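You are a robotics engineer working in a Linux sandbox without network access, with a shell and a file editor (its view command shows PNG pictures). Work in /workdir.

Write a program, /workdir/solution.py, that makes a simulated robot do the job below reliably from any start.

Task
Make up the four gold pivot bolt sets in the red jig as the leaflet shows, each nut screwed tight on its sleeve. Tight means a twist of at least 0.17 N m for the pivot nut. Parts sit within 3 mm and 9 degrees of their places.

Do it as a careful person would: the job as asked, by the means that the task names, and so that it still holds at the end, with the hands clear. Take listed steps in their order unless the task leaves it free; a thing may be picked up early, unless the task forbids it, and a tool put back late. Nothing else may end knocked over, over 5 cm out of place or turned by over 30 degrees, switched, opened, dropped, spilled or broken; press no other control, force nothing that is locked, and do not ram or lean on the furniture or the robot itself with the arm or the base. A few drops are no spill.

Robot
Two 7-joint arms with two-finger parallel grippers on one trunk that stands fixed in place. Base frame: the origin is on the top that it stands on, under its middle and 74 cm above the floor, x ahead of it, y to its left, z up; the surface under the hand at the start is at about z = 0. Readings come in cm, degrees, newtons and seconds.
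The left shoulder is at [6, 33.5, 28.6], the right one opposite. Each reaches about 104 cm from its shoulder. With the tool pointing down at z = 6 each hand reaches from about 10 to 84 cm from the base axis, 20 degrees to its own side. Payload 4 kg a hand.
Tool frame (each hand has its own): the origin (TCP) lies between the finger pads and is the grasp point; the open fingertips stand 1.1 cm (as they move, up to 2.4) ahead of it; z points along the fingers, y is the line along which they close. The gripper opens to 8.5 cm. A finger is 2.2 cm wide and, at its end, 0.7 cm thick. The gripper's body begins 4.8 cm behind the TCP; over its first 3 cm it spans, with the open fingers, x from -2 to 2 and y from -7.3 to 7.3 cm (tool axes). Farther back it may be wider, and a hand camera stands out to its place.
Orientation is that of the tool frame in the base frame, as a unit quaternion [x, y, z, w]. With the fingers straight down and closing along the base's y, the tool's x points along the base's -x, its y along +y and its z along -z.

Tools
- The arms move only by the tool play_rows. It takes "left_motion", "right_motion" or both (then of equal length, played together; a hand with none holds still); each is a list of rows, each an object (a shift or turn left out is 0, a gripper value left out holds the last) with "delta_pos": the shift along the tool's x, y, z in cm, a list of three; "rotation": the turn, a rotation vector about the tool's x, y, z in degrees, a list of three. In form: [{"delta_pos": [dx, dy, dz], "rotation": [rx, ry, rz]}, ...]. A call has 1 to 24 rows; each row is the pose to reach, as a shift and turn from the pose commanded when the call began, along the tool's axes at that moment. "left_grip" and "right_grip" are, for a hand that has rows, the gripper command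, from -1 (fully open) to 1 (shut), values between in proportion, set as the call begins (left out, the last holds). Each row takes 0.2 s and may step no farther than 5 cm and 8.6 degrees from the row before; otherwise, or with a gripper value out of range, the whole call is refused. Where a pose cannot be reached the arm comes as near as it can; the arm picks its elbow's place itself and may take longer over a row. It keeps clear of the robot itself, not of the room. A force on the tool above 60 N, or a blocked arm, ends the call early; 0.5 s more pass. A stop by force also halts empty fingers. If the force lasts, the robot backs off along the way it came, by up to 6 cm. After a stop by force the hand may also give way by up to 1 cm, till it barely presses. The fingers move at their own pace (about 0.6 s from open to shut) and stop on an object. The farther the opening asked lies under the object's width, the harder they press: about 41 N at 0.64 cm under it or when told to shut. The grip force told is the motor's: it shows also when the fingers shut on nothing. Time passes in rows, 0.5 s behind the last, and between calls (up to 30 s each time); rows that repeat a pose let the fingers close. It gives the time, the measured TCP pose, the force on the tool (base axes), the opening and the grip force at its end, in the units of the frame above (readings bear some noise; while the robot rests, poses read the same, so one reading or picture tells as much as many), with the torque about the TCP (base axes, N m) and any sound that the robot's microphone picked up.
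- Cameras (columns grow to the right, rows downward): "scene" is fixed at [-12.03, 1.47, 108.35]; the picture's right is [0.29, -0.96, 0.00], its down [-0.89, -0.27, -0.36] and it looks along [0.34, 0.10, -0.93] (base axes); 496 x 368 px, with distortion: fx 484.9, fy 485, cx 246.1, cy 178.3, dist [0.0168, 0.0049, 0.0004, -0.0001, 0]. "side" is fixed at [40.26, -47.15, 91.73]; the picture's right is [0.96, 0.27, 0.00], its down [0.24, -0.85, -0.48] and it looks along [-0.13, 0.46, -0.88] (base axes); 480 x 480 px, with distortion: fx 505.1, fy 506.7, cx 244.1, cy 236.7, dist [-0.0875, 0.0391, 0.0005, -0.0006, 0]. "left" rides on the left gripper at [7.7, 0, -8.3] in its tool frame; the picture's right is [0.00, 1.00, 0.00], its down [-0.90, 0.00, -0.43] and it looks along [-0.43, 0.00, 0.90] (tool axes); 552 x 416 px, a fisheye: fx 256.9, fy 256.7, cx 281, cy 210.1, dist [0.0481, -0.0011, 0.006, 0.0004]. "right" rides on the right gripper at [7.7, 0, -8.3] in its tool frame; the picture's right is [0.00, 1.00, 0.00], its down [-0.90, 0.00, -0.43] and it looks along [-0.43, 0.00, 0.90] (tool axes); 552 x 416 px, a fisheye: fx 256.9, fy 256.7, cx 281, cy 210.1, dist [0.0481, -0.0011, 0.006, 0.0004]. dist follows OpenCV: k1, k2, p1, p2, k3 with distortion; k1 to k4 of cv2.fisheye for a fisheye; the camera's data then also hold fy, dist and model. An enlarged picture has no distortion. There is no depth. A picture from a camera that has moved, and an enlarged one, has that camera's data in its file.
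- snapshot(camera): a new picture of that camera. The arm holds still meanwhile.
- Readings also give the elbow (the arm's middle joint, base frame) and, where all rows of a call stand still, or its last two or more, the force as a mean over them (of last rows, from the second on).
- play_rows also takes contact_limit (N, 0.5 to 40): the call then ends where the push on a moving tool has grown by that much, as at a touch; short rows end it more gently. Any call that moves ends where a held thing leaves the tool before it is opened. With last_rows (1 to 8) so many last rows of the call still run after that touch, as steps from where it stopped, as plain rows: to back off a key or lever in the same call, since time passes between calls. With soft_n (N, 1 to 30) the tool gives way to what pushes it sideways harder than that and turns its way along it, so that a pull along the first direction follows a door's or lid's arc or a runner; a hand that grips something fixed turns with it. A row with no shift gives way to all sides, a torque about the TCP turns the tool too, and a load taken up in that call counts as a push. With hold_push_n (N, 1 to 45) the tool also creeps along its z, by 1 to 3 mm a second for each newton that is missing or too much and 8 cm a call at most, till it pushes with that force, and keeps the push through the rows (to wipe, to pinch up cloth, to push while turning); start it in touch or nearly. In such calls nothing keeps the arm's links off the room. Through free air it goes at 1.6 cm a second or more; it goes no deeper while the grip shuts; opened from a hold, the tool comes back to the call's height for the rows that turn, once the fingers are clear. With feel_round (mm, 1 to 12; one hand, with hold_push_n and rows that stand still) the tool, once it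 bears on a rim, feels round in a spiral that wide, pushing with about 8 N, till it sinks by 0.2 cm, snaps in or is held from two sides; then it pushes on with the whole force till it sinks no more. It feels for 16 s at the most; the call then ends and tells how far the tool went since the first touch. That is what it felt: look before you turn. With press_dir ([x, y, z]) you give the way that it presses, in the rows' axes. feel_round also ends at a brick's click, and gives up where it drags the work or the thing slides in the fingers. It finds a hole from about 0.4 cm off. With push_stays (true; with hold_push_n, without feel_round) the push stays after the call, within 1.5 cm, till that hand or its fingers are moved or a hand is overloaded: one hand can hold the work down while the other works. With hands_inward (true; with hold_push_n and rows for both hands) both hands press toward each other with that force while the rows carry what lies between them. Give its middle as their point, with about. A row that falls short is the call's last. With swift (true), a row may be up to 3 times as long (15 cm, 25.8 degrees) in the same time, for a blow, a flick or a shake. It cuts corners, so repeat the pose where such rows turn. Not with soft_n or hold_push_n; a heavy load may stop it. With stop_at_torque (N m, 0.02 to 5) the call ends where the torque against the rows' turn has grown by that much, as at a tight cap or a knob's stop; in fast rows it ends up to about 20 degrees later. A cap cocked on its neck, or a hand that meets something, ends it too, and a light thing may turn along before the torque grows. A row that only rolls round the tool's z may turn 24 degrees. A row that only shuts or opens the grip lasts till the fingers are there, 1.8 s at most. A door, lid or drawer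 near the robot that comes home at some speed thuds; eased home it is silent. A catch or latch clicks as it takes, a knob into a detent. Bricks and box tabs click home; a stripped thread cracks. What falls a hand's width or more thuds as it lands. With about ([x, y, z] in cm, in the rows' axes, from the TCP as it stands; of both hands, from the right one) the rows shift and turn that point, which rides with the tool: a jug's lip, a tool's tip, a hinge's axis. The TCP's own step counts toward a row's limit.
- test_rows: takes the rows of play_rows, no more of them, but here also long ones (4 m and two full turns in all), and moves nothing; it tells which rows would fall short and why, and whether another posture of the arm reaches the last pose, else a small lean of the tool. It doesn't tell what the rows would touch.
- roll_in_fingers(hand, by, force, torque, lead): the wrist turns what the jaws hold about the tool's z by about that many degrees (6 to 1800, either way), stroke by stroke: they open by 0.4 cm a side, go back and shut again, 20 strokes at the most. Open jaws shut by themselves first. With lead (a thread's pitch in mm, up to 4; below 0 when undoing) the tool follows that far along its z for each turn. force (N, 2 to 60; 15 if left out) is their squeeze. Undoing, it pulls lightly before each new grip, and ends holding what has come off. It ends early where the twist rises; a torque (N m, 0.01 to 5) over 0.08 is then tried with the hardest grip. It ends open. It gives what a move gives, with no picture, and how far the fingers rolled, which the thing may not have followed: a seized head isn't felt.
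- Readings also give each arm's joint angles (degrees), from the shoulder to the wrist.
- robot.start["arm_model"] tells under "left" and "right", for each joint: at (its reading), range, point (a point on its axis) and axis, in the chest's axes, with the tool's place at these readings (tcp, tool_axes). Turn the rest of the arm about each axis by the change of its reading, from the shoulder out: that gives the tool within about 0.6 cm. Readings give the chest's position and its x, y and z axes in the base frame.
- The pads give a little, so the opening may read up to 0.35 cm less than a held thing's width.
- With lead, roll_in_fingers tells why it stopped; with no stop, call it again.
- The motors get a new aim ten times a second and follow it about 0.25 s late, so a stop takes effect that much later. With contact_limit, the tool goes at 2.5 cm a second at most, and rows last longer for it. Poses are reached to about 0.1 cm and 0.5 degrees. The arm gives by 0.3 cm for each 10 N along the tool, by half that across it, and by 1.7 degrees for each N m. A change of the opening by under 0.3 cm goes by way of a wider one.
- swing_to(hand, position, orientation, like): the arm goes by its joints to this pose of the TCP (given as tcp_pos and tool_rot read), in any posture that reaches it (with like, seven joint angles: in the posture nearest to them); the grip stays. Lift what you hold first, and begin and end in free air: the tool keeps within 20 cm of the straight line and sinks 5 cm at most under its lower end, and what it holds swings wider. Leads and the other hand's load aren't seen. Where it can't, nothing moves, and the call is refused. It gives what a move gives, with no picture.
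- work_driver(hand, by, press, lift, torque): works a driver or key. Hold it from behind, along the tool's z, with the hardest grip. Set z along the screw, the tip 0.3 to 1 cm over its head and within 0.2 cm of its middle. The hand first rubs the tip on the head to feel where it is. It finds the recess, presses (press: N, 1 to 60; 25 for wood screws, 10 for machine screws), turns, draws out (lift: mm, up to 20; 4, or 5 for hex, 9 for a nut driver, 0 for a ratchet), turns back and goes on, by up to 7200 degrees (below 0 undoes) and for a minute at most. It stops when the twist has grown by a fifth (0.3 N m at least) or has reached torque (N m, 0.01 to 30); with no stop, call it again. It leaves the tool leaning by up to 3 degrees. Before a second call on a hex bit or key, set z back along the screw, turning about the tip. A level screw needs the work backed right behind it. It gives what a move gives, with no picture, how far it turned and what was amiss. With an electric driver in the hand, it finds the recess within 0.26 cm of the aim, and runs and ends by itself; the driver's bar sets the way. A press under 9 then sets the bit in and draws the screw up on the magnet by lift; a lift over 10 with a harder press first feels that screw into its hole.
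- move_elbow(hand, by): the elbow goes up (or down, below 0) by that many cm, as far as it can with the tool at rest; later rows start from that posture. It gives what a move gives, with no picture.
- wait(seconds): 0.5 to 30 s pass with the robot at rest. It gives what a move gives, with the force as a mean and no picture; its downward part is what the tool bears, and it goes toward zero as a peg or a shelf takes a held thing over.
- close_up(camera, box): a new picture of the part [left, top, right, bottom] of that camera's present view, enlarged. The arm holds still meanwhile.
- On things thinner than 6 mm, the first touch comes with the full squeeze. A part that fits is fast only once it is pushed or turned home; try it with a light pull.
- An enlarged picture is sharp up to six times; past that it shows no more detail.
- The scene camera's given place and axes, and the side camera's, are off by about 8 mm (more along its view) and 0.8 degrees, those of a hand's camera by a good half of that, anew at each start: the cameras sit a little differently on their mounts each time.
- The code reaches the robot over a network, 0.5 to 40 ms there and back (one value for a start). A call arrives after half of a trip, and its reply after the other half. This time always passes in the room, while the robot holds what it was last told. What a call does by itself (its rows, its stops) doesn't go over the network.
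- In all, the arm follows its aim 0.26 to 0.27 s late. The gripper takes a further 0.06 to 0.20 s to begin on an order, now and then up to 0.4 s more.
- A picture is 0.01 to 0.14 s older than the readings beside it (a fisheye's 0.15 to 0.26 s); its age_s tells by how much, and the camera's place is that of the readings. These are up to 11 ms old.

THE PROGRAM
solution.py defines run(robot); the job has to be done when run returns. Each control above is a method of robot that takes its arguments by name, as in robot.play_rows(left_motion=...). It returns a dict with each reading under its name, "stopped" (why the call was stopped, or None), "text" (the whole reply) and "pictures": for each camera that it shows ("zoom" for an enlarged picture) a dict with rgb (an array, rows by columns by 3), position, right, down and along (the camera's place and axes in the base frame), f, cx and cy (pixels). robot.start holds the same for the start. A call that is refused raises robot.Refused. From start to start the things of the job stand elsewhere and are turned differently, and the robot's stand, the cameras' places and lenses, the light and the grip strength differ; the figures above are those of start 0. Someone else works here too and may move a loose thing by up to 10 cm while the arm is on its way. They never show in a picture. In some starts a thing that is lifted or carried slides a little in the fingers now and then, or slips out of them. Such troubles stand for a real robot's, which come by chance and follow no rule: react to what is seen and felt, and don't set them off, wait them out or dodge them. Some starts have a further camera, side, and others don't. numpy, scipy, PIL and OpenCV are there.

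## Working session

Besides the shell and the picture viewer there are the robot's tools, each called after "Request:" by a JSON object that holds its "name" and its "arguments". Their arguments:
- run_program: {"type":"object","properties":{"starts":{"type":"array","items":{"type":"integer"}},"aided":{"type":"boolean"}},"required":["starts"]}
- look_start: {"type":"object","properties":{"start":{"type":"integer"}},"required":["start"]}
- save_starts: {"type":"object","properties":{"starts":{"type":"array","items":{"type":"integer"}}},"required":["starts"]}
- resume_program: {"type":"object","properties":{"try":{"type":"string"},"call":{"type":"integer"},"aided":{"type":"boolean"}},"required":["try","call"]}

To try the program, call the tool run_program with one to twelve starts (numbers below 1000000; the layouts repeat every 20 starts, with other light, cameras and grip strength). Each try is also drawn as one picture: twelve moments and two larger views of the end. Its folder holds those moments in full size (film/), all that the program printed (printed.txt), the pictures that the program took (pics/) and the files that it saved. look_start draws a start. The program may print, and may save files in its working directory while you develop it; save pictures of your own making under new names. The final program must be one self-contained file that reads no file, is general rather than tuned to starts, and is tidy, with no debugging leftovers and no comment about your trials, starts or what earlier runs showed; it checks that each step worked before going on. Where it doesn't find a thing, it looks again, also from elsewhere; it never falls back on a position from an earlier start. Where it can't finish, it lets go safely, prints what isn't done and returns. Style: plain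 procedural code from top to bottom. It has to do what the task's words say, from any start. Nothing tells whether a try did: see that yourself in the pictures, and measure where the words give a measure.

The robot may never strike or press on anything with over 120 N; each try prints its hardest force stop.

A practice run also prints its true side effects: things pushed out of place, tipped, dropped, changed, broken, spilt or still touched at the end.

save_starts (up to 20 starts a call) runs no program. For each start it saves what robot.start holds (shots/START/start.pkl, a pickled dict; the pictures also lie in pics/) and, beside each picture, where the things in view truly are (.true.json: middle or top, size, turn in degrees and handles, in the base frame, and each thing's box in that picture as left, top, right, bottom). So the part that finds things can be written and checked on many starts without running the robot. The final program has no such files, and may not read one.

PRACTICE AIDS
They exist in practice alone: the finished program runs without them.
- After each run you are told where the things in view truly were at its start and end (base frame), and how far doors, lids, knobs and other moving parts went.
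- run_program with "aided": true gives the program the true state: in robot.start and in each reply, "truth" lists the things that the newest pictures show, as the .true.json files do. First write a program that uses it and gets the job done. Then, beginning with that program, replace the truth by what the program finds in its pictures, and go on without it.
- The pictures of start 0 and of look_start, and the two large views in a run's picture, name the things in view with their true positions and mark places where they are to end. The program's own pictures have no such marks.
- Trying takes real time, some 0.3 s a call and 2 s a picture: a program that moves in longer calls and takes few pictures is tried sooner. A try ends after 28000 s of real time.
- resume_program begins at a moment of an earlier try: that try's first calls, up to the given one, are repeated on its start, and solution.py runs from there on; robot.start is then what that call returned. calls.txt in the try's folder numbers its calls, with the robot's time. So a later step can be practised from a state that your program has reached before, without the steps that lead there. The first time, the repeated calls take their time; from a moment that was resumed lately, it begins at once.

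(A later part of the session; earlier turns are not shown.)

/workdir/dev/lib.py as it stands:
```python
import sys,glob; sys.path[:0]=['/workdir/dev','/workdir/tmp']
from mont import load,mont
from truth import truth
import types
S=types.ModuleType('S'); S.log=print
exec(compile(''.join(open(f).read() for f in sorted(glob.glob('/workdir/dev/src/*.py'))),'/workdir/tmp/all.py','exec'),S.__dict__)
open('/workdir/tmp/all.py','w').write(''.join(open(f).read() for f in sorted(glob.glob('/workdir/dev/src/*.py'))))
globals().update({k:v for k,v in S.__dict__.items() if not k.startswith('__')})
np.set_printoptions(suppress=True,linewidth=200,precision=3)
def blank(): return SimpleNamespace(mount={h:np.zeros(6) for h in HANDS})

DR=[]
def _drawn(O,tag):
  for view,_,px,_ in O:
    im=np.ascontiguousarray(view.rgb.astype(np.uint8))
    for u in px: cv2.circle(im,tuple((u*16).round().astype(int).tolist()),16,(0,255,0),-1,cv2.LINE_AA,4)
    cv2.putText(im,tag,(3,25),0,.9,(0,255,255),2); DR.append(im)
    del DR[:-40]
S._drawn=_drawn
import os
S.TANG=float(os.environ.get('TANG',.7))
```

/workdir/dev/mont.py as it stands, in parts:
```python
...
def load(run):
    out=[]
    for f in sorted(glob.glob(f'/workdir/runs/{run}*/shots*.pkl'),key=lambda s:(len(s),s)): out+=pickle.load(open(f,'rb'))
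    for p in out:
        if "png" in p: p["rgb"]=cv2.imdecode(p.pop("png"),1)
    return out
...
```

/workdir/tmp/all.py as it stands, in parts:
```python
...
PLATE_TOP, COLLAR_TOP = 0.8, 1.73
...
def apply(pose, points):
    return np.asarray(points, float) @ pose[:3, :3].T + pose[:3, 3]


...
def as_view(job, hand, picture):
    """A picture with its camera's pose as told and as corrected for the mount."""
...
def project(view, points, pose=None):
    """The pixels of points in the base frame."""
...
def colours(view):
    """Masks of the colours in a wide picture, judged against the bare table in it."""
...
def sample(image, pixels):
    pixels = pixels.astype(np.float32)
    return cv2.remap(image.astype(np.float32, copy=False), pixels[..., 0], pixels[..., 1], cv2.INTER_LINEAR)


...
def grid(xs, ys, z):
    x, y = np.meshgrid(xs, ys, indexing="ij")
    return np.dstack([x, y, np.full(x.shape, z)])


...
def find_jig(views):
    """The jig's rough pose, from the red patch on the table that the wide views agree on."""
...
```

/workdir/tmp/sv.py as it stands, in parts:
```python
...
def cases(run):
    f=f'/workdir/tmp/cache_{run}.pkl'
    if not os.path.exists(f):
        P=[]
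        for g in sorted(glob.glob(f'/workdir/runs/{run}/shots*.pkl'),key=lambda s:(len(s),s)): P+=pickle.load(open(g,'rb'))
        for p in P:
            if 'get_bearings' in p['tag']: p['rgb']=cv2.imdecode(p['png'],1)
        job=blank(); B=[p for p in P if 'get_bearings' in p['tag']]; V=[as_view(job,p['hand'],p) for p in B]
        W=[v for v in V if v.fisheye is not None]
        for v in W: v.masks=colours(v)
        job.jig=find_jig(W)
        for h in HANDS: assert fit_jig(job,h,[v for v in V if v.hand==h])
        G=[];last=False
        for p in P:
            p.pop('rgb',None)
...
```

Request:
{"name": "run_program", "arguments": {"starts": [32,42,41,43,44,46,48,49,50,51,52,53], "aided": true}}

```text
start 32: the program ran to its end; ended at 1376 s after 838 calls; force stops 0; side effects: none; picture: runs/013_start32/film.png
truly, at the start (base frame, cm): long pivot bolt middle [38.6, 28.4, 4.5], turned 35.0 degrees; pivot washer middle [43.2, -19.7, 2.8], turned -75.0 degrees; black sleeve middle [23.4, 27.8, 3.2], turned 116.0 degrees; short pivot bolt middle [43.0, 9.5, 3.3], turned 88.0 degrees; pivot washer middle [44.6, -24.9, 2.8], turned -75.0 degrees; white sleeve middle [43.4, -6.7, 1.9], turned 120.0 degrees; short pivot bolt middle [11.5, 23.1, 3.3], turned 95.0 degrees; pivot washer middle [46.0, -30.1, 2.8], turned -75.0 degrees; white sleeve middle [21.3, 6.9, 1.9], turned 84.0 degrees; long pivot bolt middle [25.1, 49.3, 4.5], turned -74.0 degrees; pivot washer middle [47.5, -35.3, 2.8], turned -75.0 degrees; black sleeve middle [44.4, 3.9, 3.2], turned -14.0 degrees; pivot nut middle [19.7, 12.9, 0.7], turned 63.0 degrees; pivot nut middle [22.5, -35.0, 0.7], turned 56.0 degrees; pivot nut middle [35.2, -28.7, 0.7], turned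 -169.0 degrees; pivot nut middle [27.0, -20.3, 0.7], turned -16.0 degrees
truly, at the end (base frame, cm): long pivot bolt middle [34.0, -3.9, 5.3], turned -33.0 degrees; pivot washer middle [34.0, -3.9, 1.9], turned -96.0 degrees; black sleeve middle [34.0, -4.0, 5.3], turned 93.0 degrees; short pivot bolt middle [34.0, 2.7, 4.1], turned 87.0 degrees; pivot washer middle [34.1, 15.9, 1.9], turned -80.0 degrees; white sleeve middle [34.0, 9.3, 4.0], turned 171.0 degrees; short pivot bolt middle [34.0, 9.3, 4.1], turned -153.0 degrees; pivot washer middle [33.9, 9.3, 1.9], turned -96.0 degrees; white sleeve middle [34.0, 2.7, 4.0], turned 59.0 degrees; long pivot bolt middle [34.0, 15.9, 5.3], turned 147.0 degrees; pivot washer middle [34.0, 2.7, 1.9], turned 84.0 degrees; black sleeve middle [34.0, 15.8, 5.3], turned 31.0 degrees; pivot nut middle [34.0, -3.9, 9.1], turned 29.0 degrees; pivot nut middle [34.0, 15.9, 9.1], turned 130.0 degrees; pivot nut middle [34.0, 9.3, 6.6], turned -118.0 degrees; pivot nut middle [34.0, 2.7, 6.6], turned 55.0 degrees

start 42: the program ran to its end; ended at 1491 s after 866 calls; force stops 0; side effects: none; picture: runs/013_start42/film.png
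truly, at the start (base frame, cm): long pivot bolt middle [15.4, -1.9, 4.5], turned 161.0 degrees; pivot washer middle [35.6, -27.7, 2.8], turned -118.0 degrees; black sleeve middle [18.1, 30.9, 3.2], turned -41.0 degrees; short pivot bolt middle [42.9, 42.5, 3.3], turned -154.0 degrees; pivot washer middle [33.1, -32.5, 2.8], turned -118.0 degrees; white sleeve middle [36.9, -11.6, 1.9], turned 13.0 degrees; short pivot bolt middle [12.9, 9.0, 3.3], turned -14.0 degrees; pivot washer middle [30.6, -37.2, 2.8], turned -118.0 degrees; white sleeve middle [41.7, -12.9, 1.9], turned 176.0 degrees; long pivot bolt middle [28.6, 20.2, 4.5], turned 0.0 degrees; pivot washer middle [28.0, -42.0, 2.8], turned -118.0 degrees; black sleeve middle [35.8, 32.9, 3.2], turned -53.0 degrees; pivot nut middle [35.7, -5.3, 0.7], turned -166.0 degrees; pivot nut middle [16.1, -30.5, 0.7], turned 129.0 degrees; pivot nut middle [43.7, -23.4, 0.7], turned -167.0 degrees; pivot nut middle [54.3, -45.4, 0.7], turned 73.0 degrees
truly, at the end (base frame, cm): long pivot bolt middle [29.0, -13.9, 5.3], turned 147.0 degrees; pivot washer middle [29.0, -13.9, 1.9], turned -93.0 degrees; black sleeve middle [29.1, 5.9, 5.3], turned -94.0 degrees; short pivot bolt middle [29.0, -7.3, 4.1], turned 87.0 degrees; pivot washer middle [29.0, 5.8, 1.9], turned -92.0 degrees; white sleeve middle [29.0, -0.7, 4.0], turned -71.0 degrees; short pivot bolt middle [29.0, -0.7, 4.1], turned -33.0 degrees; pivot washer middle [29.0, -7.3, 1.9], turned -81.0 degrees; white sleeve middle [29.0, -7.3, 4.0], turned 107.0 degrees; long pivot bolt middle [29.0, 5.9, 5.3], turned -33.0 degrees; pivot washer middle [29.0, -0.7, 1.9], turned -95.0 degrees; black sleeve middle [29.0, -13.9, 5.3], turned -145.0 degrees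; pivot nut middle [29.0, -0.7, 6.6], turned -24.0 degrees; pivot nut middle [29.0, 5.9, 9.1], turned 102.0 degrees; pivot nut middle [29.0, -13.9, 9.1], turned 39.0 degrees; pivot nut middle [29.0, -7.3, 6.6], turned -149.0 degrees

start 41: the program ran to its end; ended at 1464 s after 881 calls; force stops 0; side effects: none; picture: runs/013_start41/film.png
truly, at the start (base frame, cm): long pivot bolt middle [20.6, 8.6, 4.5], turned 141.0 degrees; pivot washer middle [35.9, -24.6, 2.8], turned -92.0 degrees; black sleeve middle [20.0, 48.4, 3.2], turned 58.0 degrees; short pivot bolt middle [27.5, 22.0, 3.3], turned 121.0 degrees; pivot washer middle [35.7, -30.0, 2.8], turned -92.0 degrees; white sleeve middle [35.4, -15.9, 1.9], turned -180.0 degrees; short pivot bolt middle [21.0, -0.3, 3.3], turned 25.0 degrees; pivot washer middle [35.5, -35.4, 2.8], turned -92.0 degrees; white sleeve middle [10.9, -16.0, 1.9], turned 84.0 degrees; long pivot bolt middle [9.4, 15.7, 4.5], turned -104.0 degrees; pivot washer middle [35.3, -40.8, 2.8], turned -92.0 degrees; black sleeve middle [45.8, 27.8, 3.2], turned -156.0 degrees; pivot nut middle [12.1, 8.6, 0.7], turned 96.0 degrees; pivot nut middle [51.7, -43.0, 0.7], turned 45.0 degrees; pivot nut middle [40.9, 2.2, 0.7], turned -145.0 degrees; pivot nut middle [22.3, -19.0, 0.7], turned 11.0 degrees
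truly, at the end (base frame, cm): long pivot bolt middle [29.0, -8.9, 5.3], turned 87.0 degrees; pivot washer middle [29.0, -8.8, 1.9], turned -97.0 degrees; black sleeve middle [29.0, 10.9, 5.3], turned -70.0 degrees; short pivot bolt middle [29.0, -2.3, 4.1], turned 87.0 degrees; pivot washer middle [29.0, 10.9, 1.9], turned -95.0 degrees; white sleeve middle [29.0, 4.3, 4.0], turned -97.0 degrees; short pivot bolt middle [29.0, 4.3, 4.1], turned -33.0 degrees; pivot washer middle [29.0, 4.3, 1.9], turned -97.0 degrees; white sleeve middle [29.0, -2.3, 4.0], turned 31.0 degrees; long pivot bolt middle [29.0, 10.9, 5.3], turned -153.0 degrees; pivot washer middle [29.0, -2.3, 1.9], turned 82.0 degrees; black sleeve middle [29.0, -8.9, 5.3], turned 122.0 degrees; pivot nut middle [29.0, 10.9, 9.1], turned 45.0 degrees; pivot nut middle [29.0, -2.3, 6.6], turned 156.0 degrees; pivot nut middle [29.0, 4.3, 6.6], turned 162.0 degrees; pivot nut middle [29.0, -8.9, 9.1], turned 103.0 degrees

start 43: the program ran to its end; ended at 1395 s after 837 calls; force stops 0; side effects: none; picture: runs/013_start43/film.png
truly, at the start (base frame, cm): long pivot bolt middle [48.9, 29.6, 4.5], turned -18.0 degrees; pivot washer middle [41.8, -13.5, 2.8], turned -96.0 degrees; black sleeve middle [24.2, 8.0, 3.2], turned -29.0 degrees; short pivot bolt middle [40.2, 19.4, 3.3], turned 160.0 degrees; pivot washer middle [41.2, -18.9, 2.8], turned -96.0 degrees; white sleeve middle [22.2, -21.6, 1.9], turned -118.0 degrees; short pivot bolt middle [32.3, 32.4, 3.3], turned -56.0 degrees; pivot washer middle [40.7, -24.3, 2.8], turned -96.0 degrees; white sleeve middle [25.6, -14.5, 1.9], turned -146.0 degrees; long pivot bolt middle [43.0, 5.0, 4.5], turned -49.0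 degrees; pivot washer middle [40.2, -29.6, 2.8], turned -96.0 degrees; black sleeve middle [28.8, 45.6, 3.2], turned 149.0 degrees; pivot nut middle [15.3, -38.3, 0.7], turned 107.0 degrees; pivot nut middle [53.4, -31.6, 0.7], turned -124.0 degrees; pivot nut middle [59.1, -33.0, 0.7], turned -135.0 degrees; pivot nut middle [10.9, -15.3, 0.7], turned 79.0 degrees
truly, at the end (base frame, cm): long pivot bolt middle [34.0, 10.9, 5.3], turned -93.0 degrees; pivot washer middle [34.0, -8.8, 1.9], turned -106.0 degrees; black sleeve middle [34.0, -8.9, 5.3], turned -37.0 degrees; short pivot bolt middle [34.0, -2.3, 4.1], turned 87.0 degrees; pivot washer middle [34.0, 4.4, 1.9], turned -104.0 degrees; white sleeve middle [34.0, -2.3, 4.0], turned -126.0 degrees; short pivot bolt middle [34.0, 4.3, 4.1], turned -93.0 degrees; pivot washer middle [34.0, 10.9, 1.9], turned -85.0 degrees; white sleeve middle [34.1, 4.3, 4.0], turned -108.0 degrees; long pivot bolt middle [34.0, -8.9, 5.3], turned -33.0 degrees; pivot washer middle [34.0, -2.3, 1.9], turned -103.0 degrees; black sleeve middle [34.0, 11.0, 5.3], turned 67.0 degrees; pivot nut middle [34.0, 10.9, 9.1], turned -80.0 degrees; pivot nut middle [34.0, 4.3, 6.6], turned 37.0 degrees; pivot nut middle [34.0, -2.3, 6.6], turned -30.0 degrees; pivot nut middle [34.0, -8.9, 9.1], turned -73.0 degrees

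start 44: the program ran to its end; ended at 1461 s after 874 calls; force stops 0; side effects: none; picture: runs/013_start44/film.png
truly, at the start (base frame, cm): long pivot bolt middle [34.8, 36.0, 4.5], turned 160.0 degrees; pivot washer middle [42.7, -22.6, 2.8], turned -87.0 degrees; black sleeve middle [27.9, 1.9, 3.2], turned 49.0 degrees; short pivot bolt middle [43.6, -14.6, 3.3], turned 73.0 degrees; pivot washer middle [42.9, -28.0, 2.8], turned -87.0 degrees; white sleeve middle [24.1, -11.8, 1.9], turned 82.0 degrees; short pivot bolt middle [17.1, -0.8, 3.3], turned 34.0 degrees; pivot washer middle [43.1, -33.4, 2.8], turned -87.0 degrees; white sleeve middle [21.8, -40.0, 1.9], turned 10.0 degrees; long pivot bolt middle [23.7, 36.6, 4.5], turned -59.0 degrees; pivot washer middle [43.4, -38.8, 2.8], turned -87.0 degrees; black sleeve middle [27.9, 20.0, 3.2], turned 65.0 degrees; pivot nut middle [53.8, -35.3, 0.7], turned 102.0 degrees; pivot nut middle [23.2, -0.3, 0.7], turned 0.0 degrees; pivot nut middle [14.1, -20.9, 0.7], turned -18.0 degrees; pivot nut middle [17.3, -9.3, 0.7], turned -36.0 degrees
truly, at the end (base frame, cm): long pivot bolt middle [34.0, -13.9, 5.3], turned 87.0 degrees; pivot washer middle [34.1, -7.3, 1.9], turned -92.0 degrees; black sleeve middle [34.0, 5.9, 5.3], turned 131.0 degrees; short pivot bolt middle [34.0, -7.3, 4.1], turned 27.0 degrees; pivot washer middle [34.0, 5.9, 1.9], turned 72.0 degrees; white sleeve middle [34.0, -7.3, 4.0], turned 32.0 degrees; short pivot bolt middle [34.0, -0.7, 4.1], turned 87.0 degrees; pivot washer middle [34.0, -0.7, 1.9], turned -62.0 degrees; white sleeve middle [34.0, -0.7, 4.0], turned -151.0 degrees; long pivot bolt middle [34.0, 5.9, 5.3], turned -93.0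 degrees; pivot washer middle [34.0, -13.9, 1.9], turned -90.0 degrees; black sleeve middle [34.1, -13.9, 5.3], turned 27.0 degrees; pivot nut middle [34.0, -13.9, 9.1], turned 76.0 degrees; pivot nut middle [34.0, -7.3, 6.6], turned -34.0 degrees; pivot nut middle [34.0, 5.9, 9.1], turned -2.0 degrees; pivot nut middle [34.0, -0.7, 6.6], turned 52.0 degrees

start 46: the program ran to its end; ended at 1452 s after 872 calls; force stops 0; side effects: none; picture: runs/013_start46/film.png
truly, at the start (base frame, cm): long pivot bolt middle [43.8, 3.8, 4.5], turned -176.0 degrees; pivot washer middle [37.5, -22.5, 2.8], turned -69.0 degrees; black sleeve middle [46.4, 10.2, 3.2], turned 78.0 degrees; short pivot bolt middle [15.4, 4.5, 3.3], turned -146.0 degrees; pivot washer middle [39.4, -27.5, 2.8], turned -69.0 degrees; white sleeve middle [23.6, -19.0, 1.9], turned 173.0 degrees; short pivot bolt middle [47.3, 26.0, 3.3], turned -102.0 degrees; pivot washer middle [41.3, -32.6, 2.8], turned -69.0 degrees; white sleeve middle [24.7, -7.2, 1.9], turned -52.0 degrees; long pivot bolt middle [37.0, 37.1, 4.5], turned -82.0 degrees; pivot washer middle [43.2, -37.6, 2.8], turned -69.0 degrees; black sleeve middle [21.8, 12.0, 3.2], turned 118.0 degrees; pivot nut middle [38.7, 8.4, 0.7], turned -171.0 degrees; pivot nut middle [42.0, -47.7, 0.7], turned 175.0 degrees; pivot nut middle [33.4, -46.3, 0.7], turned 51.0 degrees; pivot nut middle [17.3, -39.3, 0.7], turned -8.0 degrees
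truly, at the end (base frame, cm): long pivot bolt middle [34.0, -13.9, 5.3], turned 147.0 degrees; pivot washer middle [34.0, -13.9, 1.9], turned -88.0 degrees; black sleeve middle [34.0, 5.9, 5.3], turned 38.0 degrees; short pivot bolt middle [34.0, -7.3, 4.1], turned -93.0 degrees; pivot washer middle [33.9, 5.9, 1.9], turned -80.0 degrees; white sleeve middle [34.0, -7.3, 4.0], turned 149.0 degrees; short pivot bolt middle [34.0, -0.7, 4.1], turned -153.0 degrees; pivot washer middle [34.0, -0.7, 1.9], turned -88.0 degrees; white sleeve middle [34.1, -0.7, 4.0], turned 29.0 degrees; long pivot bolt middle [34.0, 5.9, 5.3], turned -153.0 degrees; pivot washer middle [34.0, -7.3, 1.9], turned 92.0 degrees; black sleeve middle [34.0, -13.9, 5.3], turned 94.0 degrees; pivot nut middle [34.0, -0.7, 6.6], turned -88.0 degrees; pivot nut middle [34.0, -13.9, 9.1], turned -105.0 degrees; pivot nut middle [34.0, -7.3, 6.6], turned -154.0 degrees; pivot nut middle [34.0, 5.9, 9.1], turned 158.0 degrees

start 48: the program ran to its end; ended at 2429 s after 1428 calls; force stops 0; side effects: none; picture: runs/013_start48/film.png
truly, at the start (base frame, cm): long pivot bolt middle [36.2, 8.0, 4.5], turned 136.0 degrees; pivot washer middle [38.1, -22.1, 2.8], turned -99.0 degrees; black sleeve middle [35.5, 40.3, 3.2], turned 97.0 degrees; short pivot bolt middle [34.2, 23.5, 3.3], turned -139.0 degrees; pivot washer middle [37.3, -27.4, 2.8], turned -99.0 degrees; white sleeve middle [17.8, -10.5, 1.9], turned 64.0 degrees; short pivot bolt middle [35.8, 29.1, 3.3], turned -56.0 degrees; pivot washer middle [36.5, -32.8, 2.8], turned -99.0 degrees; white sleeve middle [35.4, -11.2, 1.9], turned 92.0 degrees; long pivot bolt middle [17.2, 23.6, 4.5], turned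 104.0 degrees; pivot washer middle [35.7, -38.1, 2.8], turned -99.0 degrees; black sleeve middle [31.0, 42.1, 3.2], turned -11.0 degrees; pivot nut middle [41.6, 14.1, 0.7], turned -118.0 degrees; pivot nut middle [17.6, -3.7, 0.7], turned -82.0 degrees; pivot nut middle [20.6, -21.0, 0.7], turned 6.0 degrees; pivot nut middle [53.4, -30.4, 0.7], turned 76.0 degrees
truly, at the end (base frame, cm): long pivot bolt middle [29.0, 10.9, 5.3], turned 147.0 degrees; pivot washer middle [29.0, -8.9, 1.9], turned -68.0 degrees; black sleeve middle [29.0, -9.0, 5.3], turned 12.0 degrees; short pivot bolt middle [29.0, 4.3, 4.1], turned 147.0 degrees; pivot washer middle [29.0, 10.9, 1.9], turned -83.0 degrees; white sleeve middle [29.0, -2.3, 4.0], turned 70.0 degrees; short pivot bolt middle [29.0, -2.3, 4.1], turned 147.0 degrees; pivot washer middle [29.0, 4.3, 1.9], turned -80.0 degrees; white sleeve middle [29.0, 4.3, 4.0], turned 7.0 degrees; long pivot bolt middle [29.0, -8.9, 5.3], turned 87.0 degrees; pivot washer middle [29.0, -2.3, 1.9], turned -87.0 degrees; black sleeve middle [29.0, 10.8, 5.3], turned -92.0 degrees; pivot nut middle [29.0, -2.3, 6.6], turned -143.0 degrees; pivot nut middle [29.0, 10.9, 9.1], turned 168.0 degrees; pivot nut middle [29.0, -8.9, 9.1], turned 100.0 degrees; pivot nut middle [29.0, 4.3, 6.6], turned -79.0 degrees

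start 49: the program ran to its end; ended at 1419 s after 841 calls; force stops 0; side effects: none; picture: runs/013_start49/film.png
truly, at the start (base frame, cm): long pivot bolt middle [13.1, 12.8, 4.5], turned 118.0 degrees; pivot washer middle [39.6, -21.5, 2.8], turned -90.0 degrees; black sleeve middle [32.3, 23.0, 3.2], turned -67.0 degrees; short pivot bolt middle [20.4, 35.6, 3.3], turned 73.0 degrees; pivot washer middle [39.6, -26.9, 2.8], turned -90.0 degrees; white sleeve middle [39.9, -2.6, 1.9], turned -58.0 degrees; short pivot bolt middle [34.0, -4.0, 3.3], turned 13.0 degrees; pivot washer middle [39.5, -32.3, 2.8], turned -90.0 degrees; white sleeve middle [46.6, -34.3, 1.9], turned 148.0 degrees; long pivot bolt middle [23.0, 16.5, 4.5], turned -91.0 degrees; pivot washer middle [39.5, -37.7, 2.8], turned -90.0 degrees; black sleeve middle [30.8, 35.6, 3.2], turned -112.0 degrees; pivot nut middle [57.1, -37.3, 0.7], turned 111.0 degrees; pivot nut middle [24.4, -18.3, 0.7], turned 106.0 degrees; pivot nut middle [22.4, -30.0, 0.7], turned 1.0 degrees; pivot nut middle [32.7, -24.5, 0.7], turned 94.0 degrees
truly, at the end (base frame, cm): long pivot bolt middle [29.0, 10.9, 5.3], turned 87.0 degrees; pivot washer middle [28.9, -8.9, 1.9], turned -96.0 degrees; black sleeve middle [29.0, -8.9, 5.3], turned -135.0 degrees; short pivot bolt middle [29.0, 4.3, 4.1], turned -153.0 degrees; pivot washer middle [29.0, 10.8, 1.9], turned -97.0 degrees; white sleeve middle [28.9, -2.3, 4.0], turned 23.0 degrees; short pivot bolt middle [29.0, -2.3, 4.1], turned 87.0 degrees; pivot washer middle [29.0, 4.3, 1.9], turned -108.0 degrees; white sleeve middle [29.0, 4.3, 4.0], turned -131.0 degrees; long pivot bolt middle [29.0, -8.9, 5.3], turned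 -93.0 degrees; pivot washer middle [29.0, -2.3, 1.9], turned 69.0 degrees; black sleeve middle [29.0, 10.9, 5.3], turned 120.0 degrees; pivot nut middle [29.0, 4.3, 6.6], turned 162.0 degrees; pivot nut middle [29.0, -2.3, 6.6], turned -136.0 degrees; pivot nut middle [29.0, -8.9, 9.1], turned 102.0 degrees; pivot nut middle [29.0, 10.9, 9.1], turned -137.0 degrees

start 50: the program ran to its end; ended at 1413 s after 824 calls; force stops 0; side effects: none; picture: runs/013_start50/film.png
truly, at the start (base frame, cm): long pivot bolt middle [41.9, -14.1, 4.5], turned 28.0 degrees; pivot washer middle [38.6, -24.4, 2.8], turned -94.0 degrees; black sleeve middle [30.2, 27.1, 3.2], turned 5.0 degrees; short pivot bolt middle [47.4, 24.7, 3.3], turned 116.0 degrees; pivot washer middle [38.2, -29.7, 2.8], turned -94.0 degrees; white sleeve middle [47.7, -16.1, 1.9], turned -110.0 degrees; short pivot bolt middle [41.0, 2.4, 3.3], turned 155.0 degrees; pivot washer middle [37.8, -35.1, 2.8], turned -94.0 degrees; white sleeve middle [22.5, -6.8, 1.9], turned -145.0 degrees; long pivot bolt middle [43.5, -5.6, 4.5], turned 98.0 degrees; pivot washer middle [37.4, -40.5, 2.8], turned -94.0 degrees; black sleeve middle [25.3, 10.6, 3.2], turned 32.0 degrees; pivot nut middle [44.0, 9.8, 0.7], turned 22.0 degrees; pivot nut middle [32.4, -17.6, 0.7], turned 159.0 degrees; pivot nut middle [21.5, -22.2, 0.7], turned -33.0 degrees; pivot nut middle [22.6, -16.2, 0.7], turned -146.0 degrees
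truly, at the end (base frame, cm): long pivot bolt middle [34.0, 10.9, 5.3], turned 27.0 degrees; pivot washer middle [34.1, -8.9, 1.9], turned -102.0 degrees; black sleeve middle [34.1, 10.9, 5.3], turned -62.0 degrees; short pivot bolt middle [34.0, 4.3, 4.1], turned 27.0 degrees; pivot washer middle [34.0, 4.2, 1.9], turned -101.0 degrees; white sleeve middle [34.0, 4.2, 4.0], turned 168.0 degrees; short pivot bolt middle [34.0, -2.3, 4.1], turned 147.0 degrees; pivot washer middle [34.0, 10.9, 1.9], turned -103.0 degrees; white sleeve middle [34.0, -2.3, 4.0], turned 176.0 degrees; long pivot bolt middle [34.0, -8.9, 5.3], turned 87.0 degrees; pivot washer middle [34.0, -2.4, 1.9], turned 79.0 degrees; black sleeve middle [34.1, -8.9, 5.3], turned -37.0 degrees; pivot nut middle [34.0, -8.9, 9.1], turned 24.0 degrees; pivot nut middle [34.0, 10.9, 9.1], turned -56.0 degrees; pivot nut middle [34.0, 4.3, 6.6], turned -3.0 degrees; pivot nut middle [34.0, -2.3, 6.6], turned -9.0 degrees

start 51: the program ran to its end; ended at 1550 s after 899 calls; force stops 0; side effects: none; picture: runs/013_start51/film.png
truly, at the start (base frame, cm): long pivot bolt middle [36.5, 32.8, 4.5], turned -88.0 degrees; pivot washer middle [40.4, -19.1, 2.8], turned -90.0 degrees; black sleeve middle [15.0, 27.2, 3.2], turned -153.0 degrees; short pivot bolt middle [35.3, 19.7, 3.3], turned 100.0 degrees; pivot washer middle [40.5, -24.5, 2.8], turned -90.0 degrees; white sleeve middle [39.1, 0.1, 1.9], turned 139.0 degrees; short pivot bolt middle [34.9, 25.5, 3.3], turned 128.0 degrees; pivot washer middle [40.5, -29.9, 2.8], turned -90.0 degrees; white sleeve middle [16.3, 1.6, 1.9], turned -20.0 degrees; long pivot bolt middle [29.6, 26.1, 4.5], turned -167.0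 degrees; pivot washer middle [40.6, -35.3, 2.8], turned -90.0 degrees; black sleeve middle [23.5, 41.5, 3.2], turned 11.0 degrees; pivot nut middle [55.5, -27.8, 0.7], turned 1.0 degrees; pivot nut middle [19.6, -16.3, 0.7], turned -156.0 degrees; pivot nut middle [49.2, -20.4, 0.7], turned -106.0 degrees; pivot nut middle [27.7, -23.0, 0.7], turned -124.0 degrees
truly, at the end (base frame, cm): long pivot bolt middle [29.0, -3.9, 5.3], turned -153.0 degrees; pivot washer middle [29.0, 2.6, 1.9], turned -95.0 degrees; black sleeve middle [29.1, 15.9, 5.3], turned 127.0 degrees; short pivot bolt middle [29.0, 2.7, 4.1], turned 87.0 degrees; pivot washer middle [29.0, 9.3, 1.9], turned -95.0 degrees; white sleeve middle [29.0, 2.7, 4.0], turned -109.0 degrees; short pivot bolt middle [29.0, 9.3, 4.1], turned 27.0 degrees; pivot washer middle [29.0, 15.9, 1.9], turned -95.0 degrees; white sleeve middle [29.0, 9.3, 4.0], turned 36.0 degrees; long pivot bolt middle [29.0, 15.9, 5.3], turned 147.0 degrees; pivot washer middle [29.0, -4.0, 1.9], turned -95.0 degrees; black sleeve middle [29.0, -4.0, 5.3], turned -134.0 degrees; pivot nut middle [29.0, 9.3, 6.6], turned -138.0 degrees; pivot nut middle [29.0, 2.7, 6.6], turned -69.0 degrees; pivot nut middle [29.0, 15.9, 9.1], turned 106.0 degrees; pivot nut middle [29.0, -3.9, 9.1], turned -76.0 degrees

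start 52: the program ran to its end; ended at 1821 s after 1093 calls; force stops 0; side effects: none; picture: runs/013_start52/film.png
truly, at the start (base frame, cm): long pivot bolt middle [38.6, 28.4, 4.5], turned 35.0 degrees; pivot washer middle [43.2, -19.7, 2.8], turned -75.0 degrees; black sleeve middle [23.4, 27.8, 3.2], turned 116.0 degrees; short pivot bolt middle [43.0, 9.5, 3.3], turned 88.0 degrees; pivot washer middle [44.6, -24.9, 2.8], turned -75.0 degrees; white sleeve middle [43.4, -6.7, 1.9], turned 120.0 degrees; short pivot bolt middle [11.5, 23.1, 3.3], turned 95.0 degrees; pivot washer middle [46.0, -30.1, 2.8], turned -75.0 degrees; white sleeve middle [21.3, 6.9, 1.9], turned 84.0 degrees; long pivot bolt middle [25.1, 49.3, 4.5], turned -74.0 degrees; pivot washer middle [47.5, -35.3, 2.8], turned -75.0 degrees; black sleeve middle [44.4, 3.9, 3.2], turned -14.0 degrees; pivot nut middle [19.7, 12.9, 0.7], turned 63.0 degrees; pivot nut middle [22.5, -35.0, 0.7], turned 56.0 degrees; pivot nut middle [35.2, -28.7, 0.7], turned -169.0 degrees; pivot nut middle [27.0, -20.3, 0.7], turned -16.0 degrees
truly, at the end (base frame, cm): long pivot bolt middle [34.0, -3.9, 5.3], turned -33.0 degrees; pivot washer middle [34.0, -3.9, 1.9], turned -79.0 degrees; black sleeve middle [34.0, -3.9, 5.3], turned 77.0 degrees; short pivot bolt middle [34.0, 2.7, 4.1], turned 87.0 degrees; pivot washer middle [34.0, 9.3, 1.9], turned -95.0 degrees; white sleeve middle [34.0, 9.3, 4.0], turned 160.0 degrees; short pivot bolt middle [34.0, 9.3, 4.1], turned -153.0 degrees; pivot washer middle [34.0, 16.0, 1.9], turned -81.0 degrees; white sleeve middle [34.0, 2.7, 4.0], turned 59.0 degrees; long pivot bolt middle [34.0, 15.9, 5.3], turned -153.0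 degrees; pivot washer middle [34.0, 2.8, 1.9], turned 85.0 degrees; black sleeve middle [34.0, 15.8, 5.3], turned -24.0 degrees; pivot nut middle [34.0, 9.3, 6.6], turned 99.0 degrees; pivot nut middle [34.0, 15.9, 9.1], turned 42.0 degrees; pivot nut middle [34.0, 2.7, 6.6], turned 55.0 degrees; pivot nut middle [34.0, -3.9, 9.1], turned 110.0 degrees

start 53: the program ran to its end; ended at 1405 s after 818 calls; force stops 0; side effects: none; picture: runs/013_start53/film.png
truly, at the start (base frame, cm): long pivot bolt middle [24.9, 3.5, 4.5], turned -85.0 degrees; pivot washer middle [39.8, -24.0, 2.8], turned -83.0 degrees; black sleeve middle [25.4, 12.6, 3.2], turned -42.0 degrees; short pivot bolt middle [46.3, 7.0, 3.3], turned -36.0 degrees; pivot washer middle [40.4, -29.4, 2.8], turned -83.0 degrees; white sleeve middle [30.4, -38.8, 1.9], turned 135.0 degrees; short pivot bolt middle [28.5, 31.8, 3.3], turned -56.0 degrees; pivot washer middle [41.1, -34.7, 2.8], turned -83.0 degrees; white sleeve middle [15.8, -1.7, 1.9], turned -69.0 degrees; long pivot bolt middle [33.3, 21.5, 4.5], turned -141.0 degrees; pivot washer middle [41.8, -40.1, 2.8], turned -83.0 degrees; black sleeve middle [43.9, 27.9, 3.2], turned -100.0 degrees; pivot nut middle [41.0, -11.1, 0.7], turned -3.0 degrees; pivot nut middle [20.7, -28.0, 0.7], turned -5.0 degrees; pivot nut middle [23.9, -5.5, 0.7], turned 116.0 degrees; pivot nut middle [42.0, -16.2, 0.7], turned 126.0 degrees
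truly, at the end (base frame, cm): long pivot bolt middle [34.0, -8.9, 5.3], turned -93.0 degrees; pivot washer middle [34.0, -8.9, 1.9], turned -83.0 degrees; black sleeve middle [34.0, -8.9, 5.3], turned -96.0 degrees; short pivot bolt middle [34.0, -2.3, 4.1], turned -33.0 degrees; pivot washer middle [34.0, 10.9, 1.9], turned -91.0 degrees; white sleeve middle [34.0, 4.2, 4.0], turned -173.0 degrees; short pivot bolt middle [34.0, 4.3, 4.1], turned -153.0 degrees; pivot washer middle [34.0, 4.3, 1.9], turned -86.0 degrees; white sleeve middle [34.0, -2.4, 4.0], turned -19.0 degrees; long pivot bolt middle [34.0, 10.9, 5.3], turned 147.0 degrees; pivot washer middle [34.0, -2.3, 1.9], turned -106.0 degrees; black sleeve middle [34.1, 10.9, 5.3], turned 162.0 degrees; pivot nut middle [34.0, 10.9, 9.1], turned 64.0 degrees; pivot nut middle [34.0, -8.9, 9.1], turned 106.0 degrees; pivot nut middle [34.0, -2.3, 6.6], turned -70.0 degrees; pivot nut middle [34.0, 4.3, 6.6], turned -124.0 degrees
```

```bash
cd /workdir; dev/ev 013 150 | grep -v -E "made up and tight|:real"
```

```text
== 013_start32
261:215 travel/rise R  motion=5 t 358.2 [34.03, 9.87, 10.92] stopped in row 2 (right hand): the held thing left the tool
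262:## Set 3: the right hand was stopped on its way up.
== 013_start41
494:## Set 2: the fingers did not close on the white sleeve.
== 013_start42
964:  placing [ 16.2  -0.7   2.7 105.   24. ] 3.0
== 013_start43
925:  placing [ 20.    1.    2.7 270.   36.1] 3.4
== 013_start44
588:## Set 1: the fingers did not close on the nut.
== 013_start46
219:181 bring_in/lower R  motion=14 contact=4 t 306.4 [33.9, -7.3, 9.79] stopped in row 2 (right hand): the held thing left the tool
226:## Set 2: the short bolt has left the fingers.
846:  placing [ 20.2   0.4   2.9 240.   11.9] 1.3
983:  placing [ 20.2   0.6   2.7 255.   23.9] 2.3
== 013_start48
163:144 travel/swing R swing_to hand=right t 263.8 [29.02, -8.83, 20.02] heard: thud
164:145 travel/set_grip R  motion=1 grip=1.0 t 264.9 [29.01, -8.84, 19.9] stopped in row 1 (right hand): the held thing left the tool
167:## Set 1: the long bolt has left the fingers.
335:273 travel/rise L  motion=6 t 474.2 [34.23, 23.56, 17.76] stopped in row 6 (left hand): the held thing left the tool
336:## Set 3: the left hand was stopped on its way up.
431:349 travel/swing L swing_to hand=left t 605.8 [28.99, 4.42, 17.52] heard: thud, thud stopped (left hand): the held thing left the tool
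432:## Set 3: the left hand was stopped on its way.
544:REFUSED swing_to travel/swing it found no way there; nothing moved
552:  placing [ 37.2  23.2   4.3 225.   49.5] 5.5
626:  placing [ 15.2   6.8   3.1 315.   37.7] 7.5
662:  placing [ 39.6  -1.7   5.5 255.  -58.1] 9.9
1132:865 travel/rise L  motion=7 t 1453.7 [17.65, -3.74, 5.28] stopped in row 2 (left hand): the held thing left the tool
1133:## Set 2: the left hand was stopped on its way up.
1428:1122 travel/swing R swing_to hand=right t 1905.6 [25.31, 6.89, 15.33] heard: thud stopped (right hand): the held thing left the tool
1429:## Set 4: the right hand was stopped on its way.
1507:1186 travel/rise R  motion=7 t 2007.2 [22.53, 10.58, 14.49] stopped in row 7 (right hand): the held thing left the tool
1508:## Set 4: the right hand was stopped on its way up.
1617:  placing [ 15.9  -0.1   2.6 225.    0.1] 1.6
1639:1279 travel/swing R swing_to hand=right t 2161.6 [17.01, 1.23, 15.14] heard: thud stopped (right hand): the held thing left the tool
1640:## Set 4: the right hand was stopped on its way.
== 013_start49
== 013_start50
== 013_start51
461:  no way right [ 28.9  -3.6  17.5 105.  -12.1] 20
533:403 travel/rise R  motion=7 t 653.4 [16.41, 1.56, 16.07] heard: thud
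534:404 travel/swing R swing_to hand=right t 654.1 [16.41, 1.56, 16.05] stopped (right hand): the held thing left the tool
535:## Set 3: the right hand was stopped on its way.
== 013_start52
534:405 travel/rise R  motion=7 t 647.7 [43.44, -6.79, 15.92] stopped in row 7 (right hand): the held thing left the tool
535:## Set 3: the right hand was stopped on its way up.
789:611 travel/rise L  motion=7 t 981.1 [35.23, -28.66, 5.5] stopped in row 2 (left hand): the held thing left the tool
790:## Set 2: the left hand was stopped on its way up.
976:771 travel/rise L  motion=7 t 1255.2 [22.54, -34.93, 13.88] stopped in row 7 (left hand): the held thing left the tool
977:## Set 3: the left hand was stopped on its way up.
1045:  no way left [ 19.3 -30.7  16.9 300.   20. ] 8
1046:  no way left [ 17.1 -32.8  16.9 330.   20. ] 44
1047:  no way left [ 16.4 -35.7  16.9   0.   20. ] 16
1189:945 travel/swing L swing_to hand=left t 1556.4 [34.88, 14.54, 15.3] heard: thud stopped (left hand): the held thing left the tool
1190:## Set 4: the left hand was stopped on its way.
== 013_start53
```

```bash
cd /workdir/tmp; cat t2.py | head -20; cat ../dev/mont.py; cat > lab.py <<'E'
from sv import *
S.log=lambda *a:0
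ims={}
for d in sorted(glob.glob('/workdir/runs/01[123]_*')):
    n=int(d.split('start')[1])%20
    if n in ims: continue
    P=pickle.load(open(d+'/shots0.pkl','rb')); job=blank()
    W=[as_view(job,p['hand'],dict(p,rgb=cv2.imdecode(p['png'],1))) for p in P if 'get_bearings' in p['tag']]
    F=[v for v in W if v.fisheye is not None]
    for v in F: v.masks=colours(v)
    jig=find_jig(F); v=[v for v in W if v.fisheye is None][1]
    ims[n]=sample(v.rgb,project(v,apply(jig,grid(np.arange(3,-5,-.07),np.arange(14,-14,-.07),PLATE_TOP)))).astype(np.uint8).copy()
    cv2.putText(ims[n],str(n),(0,14),0,.5,(0,255,255),2)
L=[ims[k] for k in sorted(ims)]; L+=[L[0]*0]*(-len(L)%3)
cv2.imwrite('a.png',np.vstack([np.hstack(L[i:i+3]) for i in range(0,len(L),3)])[...,::-1])
E
python3 lab.py
```

```text
import sys; sys.path.insert(0,'/workdir/dev')
from lib import *
import time,pickle
def prep(run,n=None):
    P=load(run)[:n]; job=blank()
    V=[as_view(job,p['hand'],p) for p in P]
    W=[v for v in V if v.fisheye is not None]
    for v in W: v.masks=colours(v)
    job.jig=find_jig(W)
    for h in HANDS: assert fit_jig(job,h,[v for v in V if v.hand==h])
    for v in V: v.pose=v.told@nudge(job.mount[v.hand])
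    return job,W
if __name__=='__main__':
  ims=[]
  for run in sys.argv[1:]:
    job,W=prep(run)
    G=apply(job.jig,grid(np.arange(50,-40,-.2),np.arange(70,-70,-.2),0))
    seen=votes(W,'seen',G)+1e-3
    im=np.dstack([votes(W,'gold',G)/seen,votes(W,'table',G)/seen*.6,votes(W,'white',G)/seen])
    ims.append((im*255).astype(np.uint8))
import sys,pickle,glob,numpy as np,cv2
def load(run):
    out=[]
    for f in sorted(glob.glob(f'/workdir/runs/{run}*/shots*.pkl'),key=lambda s:(len(s),s)): out+=pickle.load(open(f,'rb'))
    for p in out:
        if "png" in p: p["rgb"]=cv2.imdecode(p.pop("png"),1)
    return out
def mont(ims,cols=4,size=480,name='/workdir/tmp/a.png',tags=None):
    rows=(len(ims)+cols-1)//cols
    hh=max(int(im.shape[0]*size/max(im.shape[:2]))+1 for im in ims)
    M=np.zeros((rows*hh,cols*size,3),np.uint8)
    for i,im in enumerate(ims):
        if im.ndim==2: im=np.dstack([im]*3)
        k=size/max(im.shape[:2]); im=cv2.resize(im,(int(im.shape[1]*k),int(im.shape[0]*k)),interpolation=cv2.INTER_AREA if k<1 else cv2.INTER_CUBIC)
        im=np.ascontiguousarray(im)
        if tags: cv2.putText(im,str(tags[i]),(3,14),0,.5,(0,255,0),1)
        M[i//cols*hh:i//cols*hh+im.shape[0],i%cols*size:i%cols*size+im.shape[1]]=im
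    cv2.imwrite(name,M[...,::-1])
if __name__=='__main__':
    P=load(sys.argv[1]); idx=list(eval(sys.argv[2]))
    mont([P[i]['rgb'] for i in idx],int(sys.argv[3]),int(sys.argv[4]),tags=[f"{i} {P[i]['tag']}" for i in idx])
```

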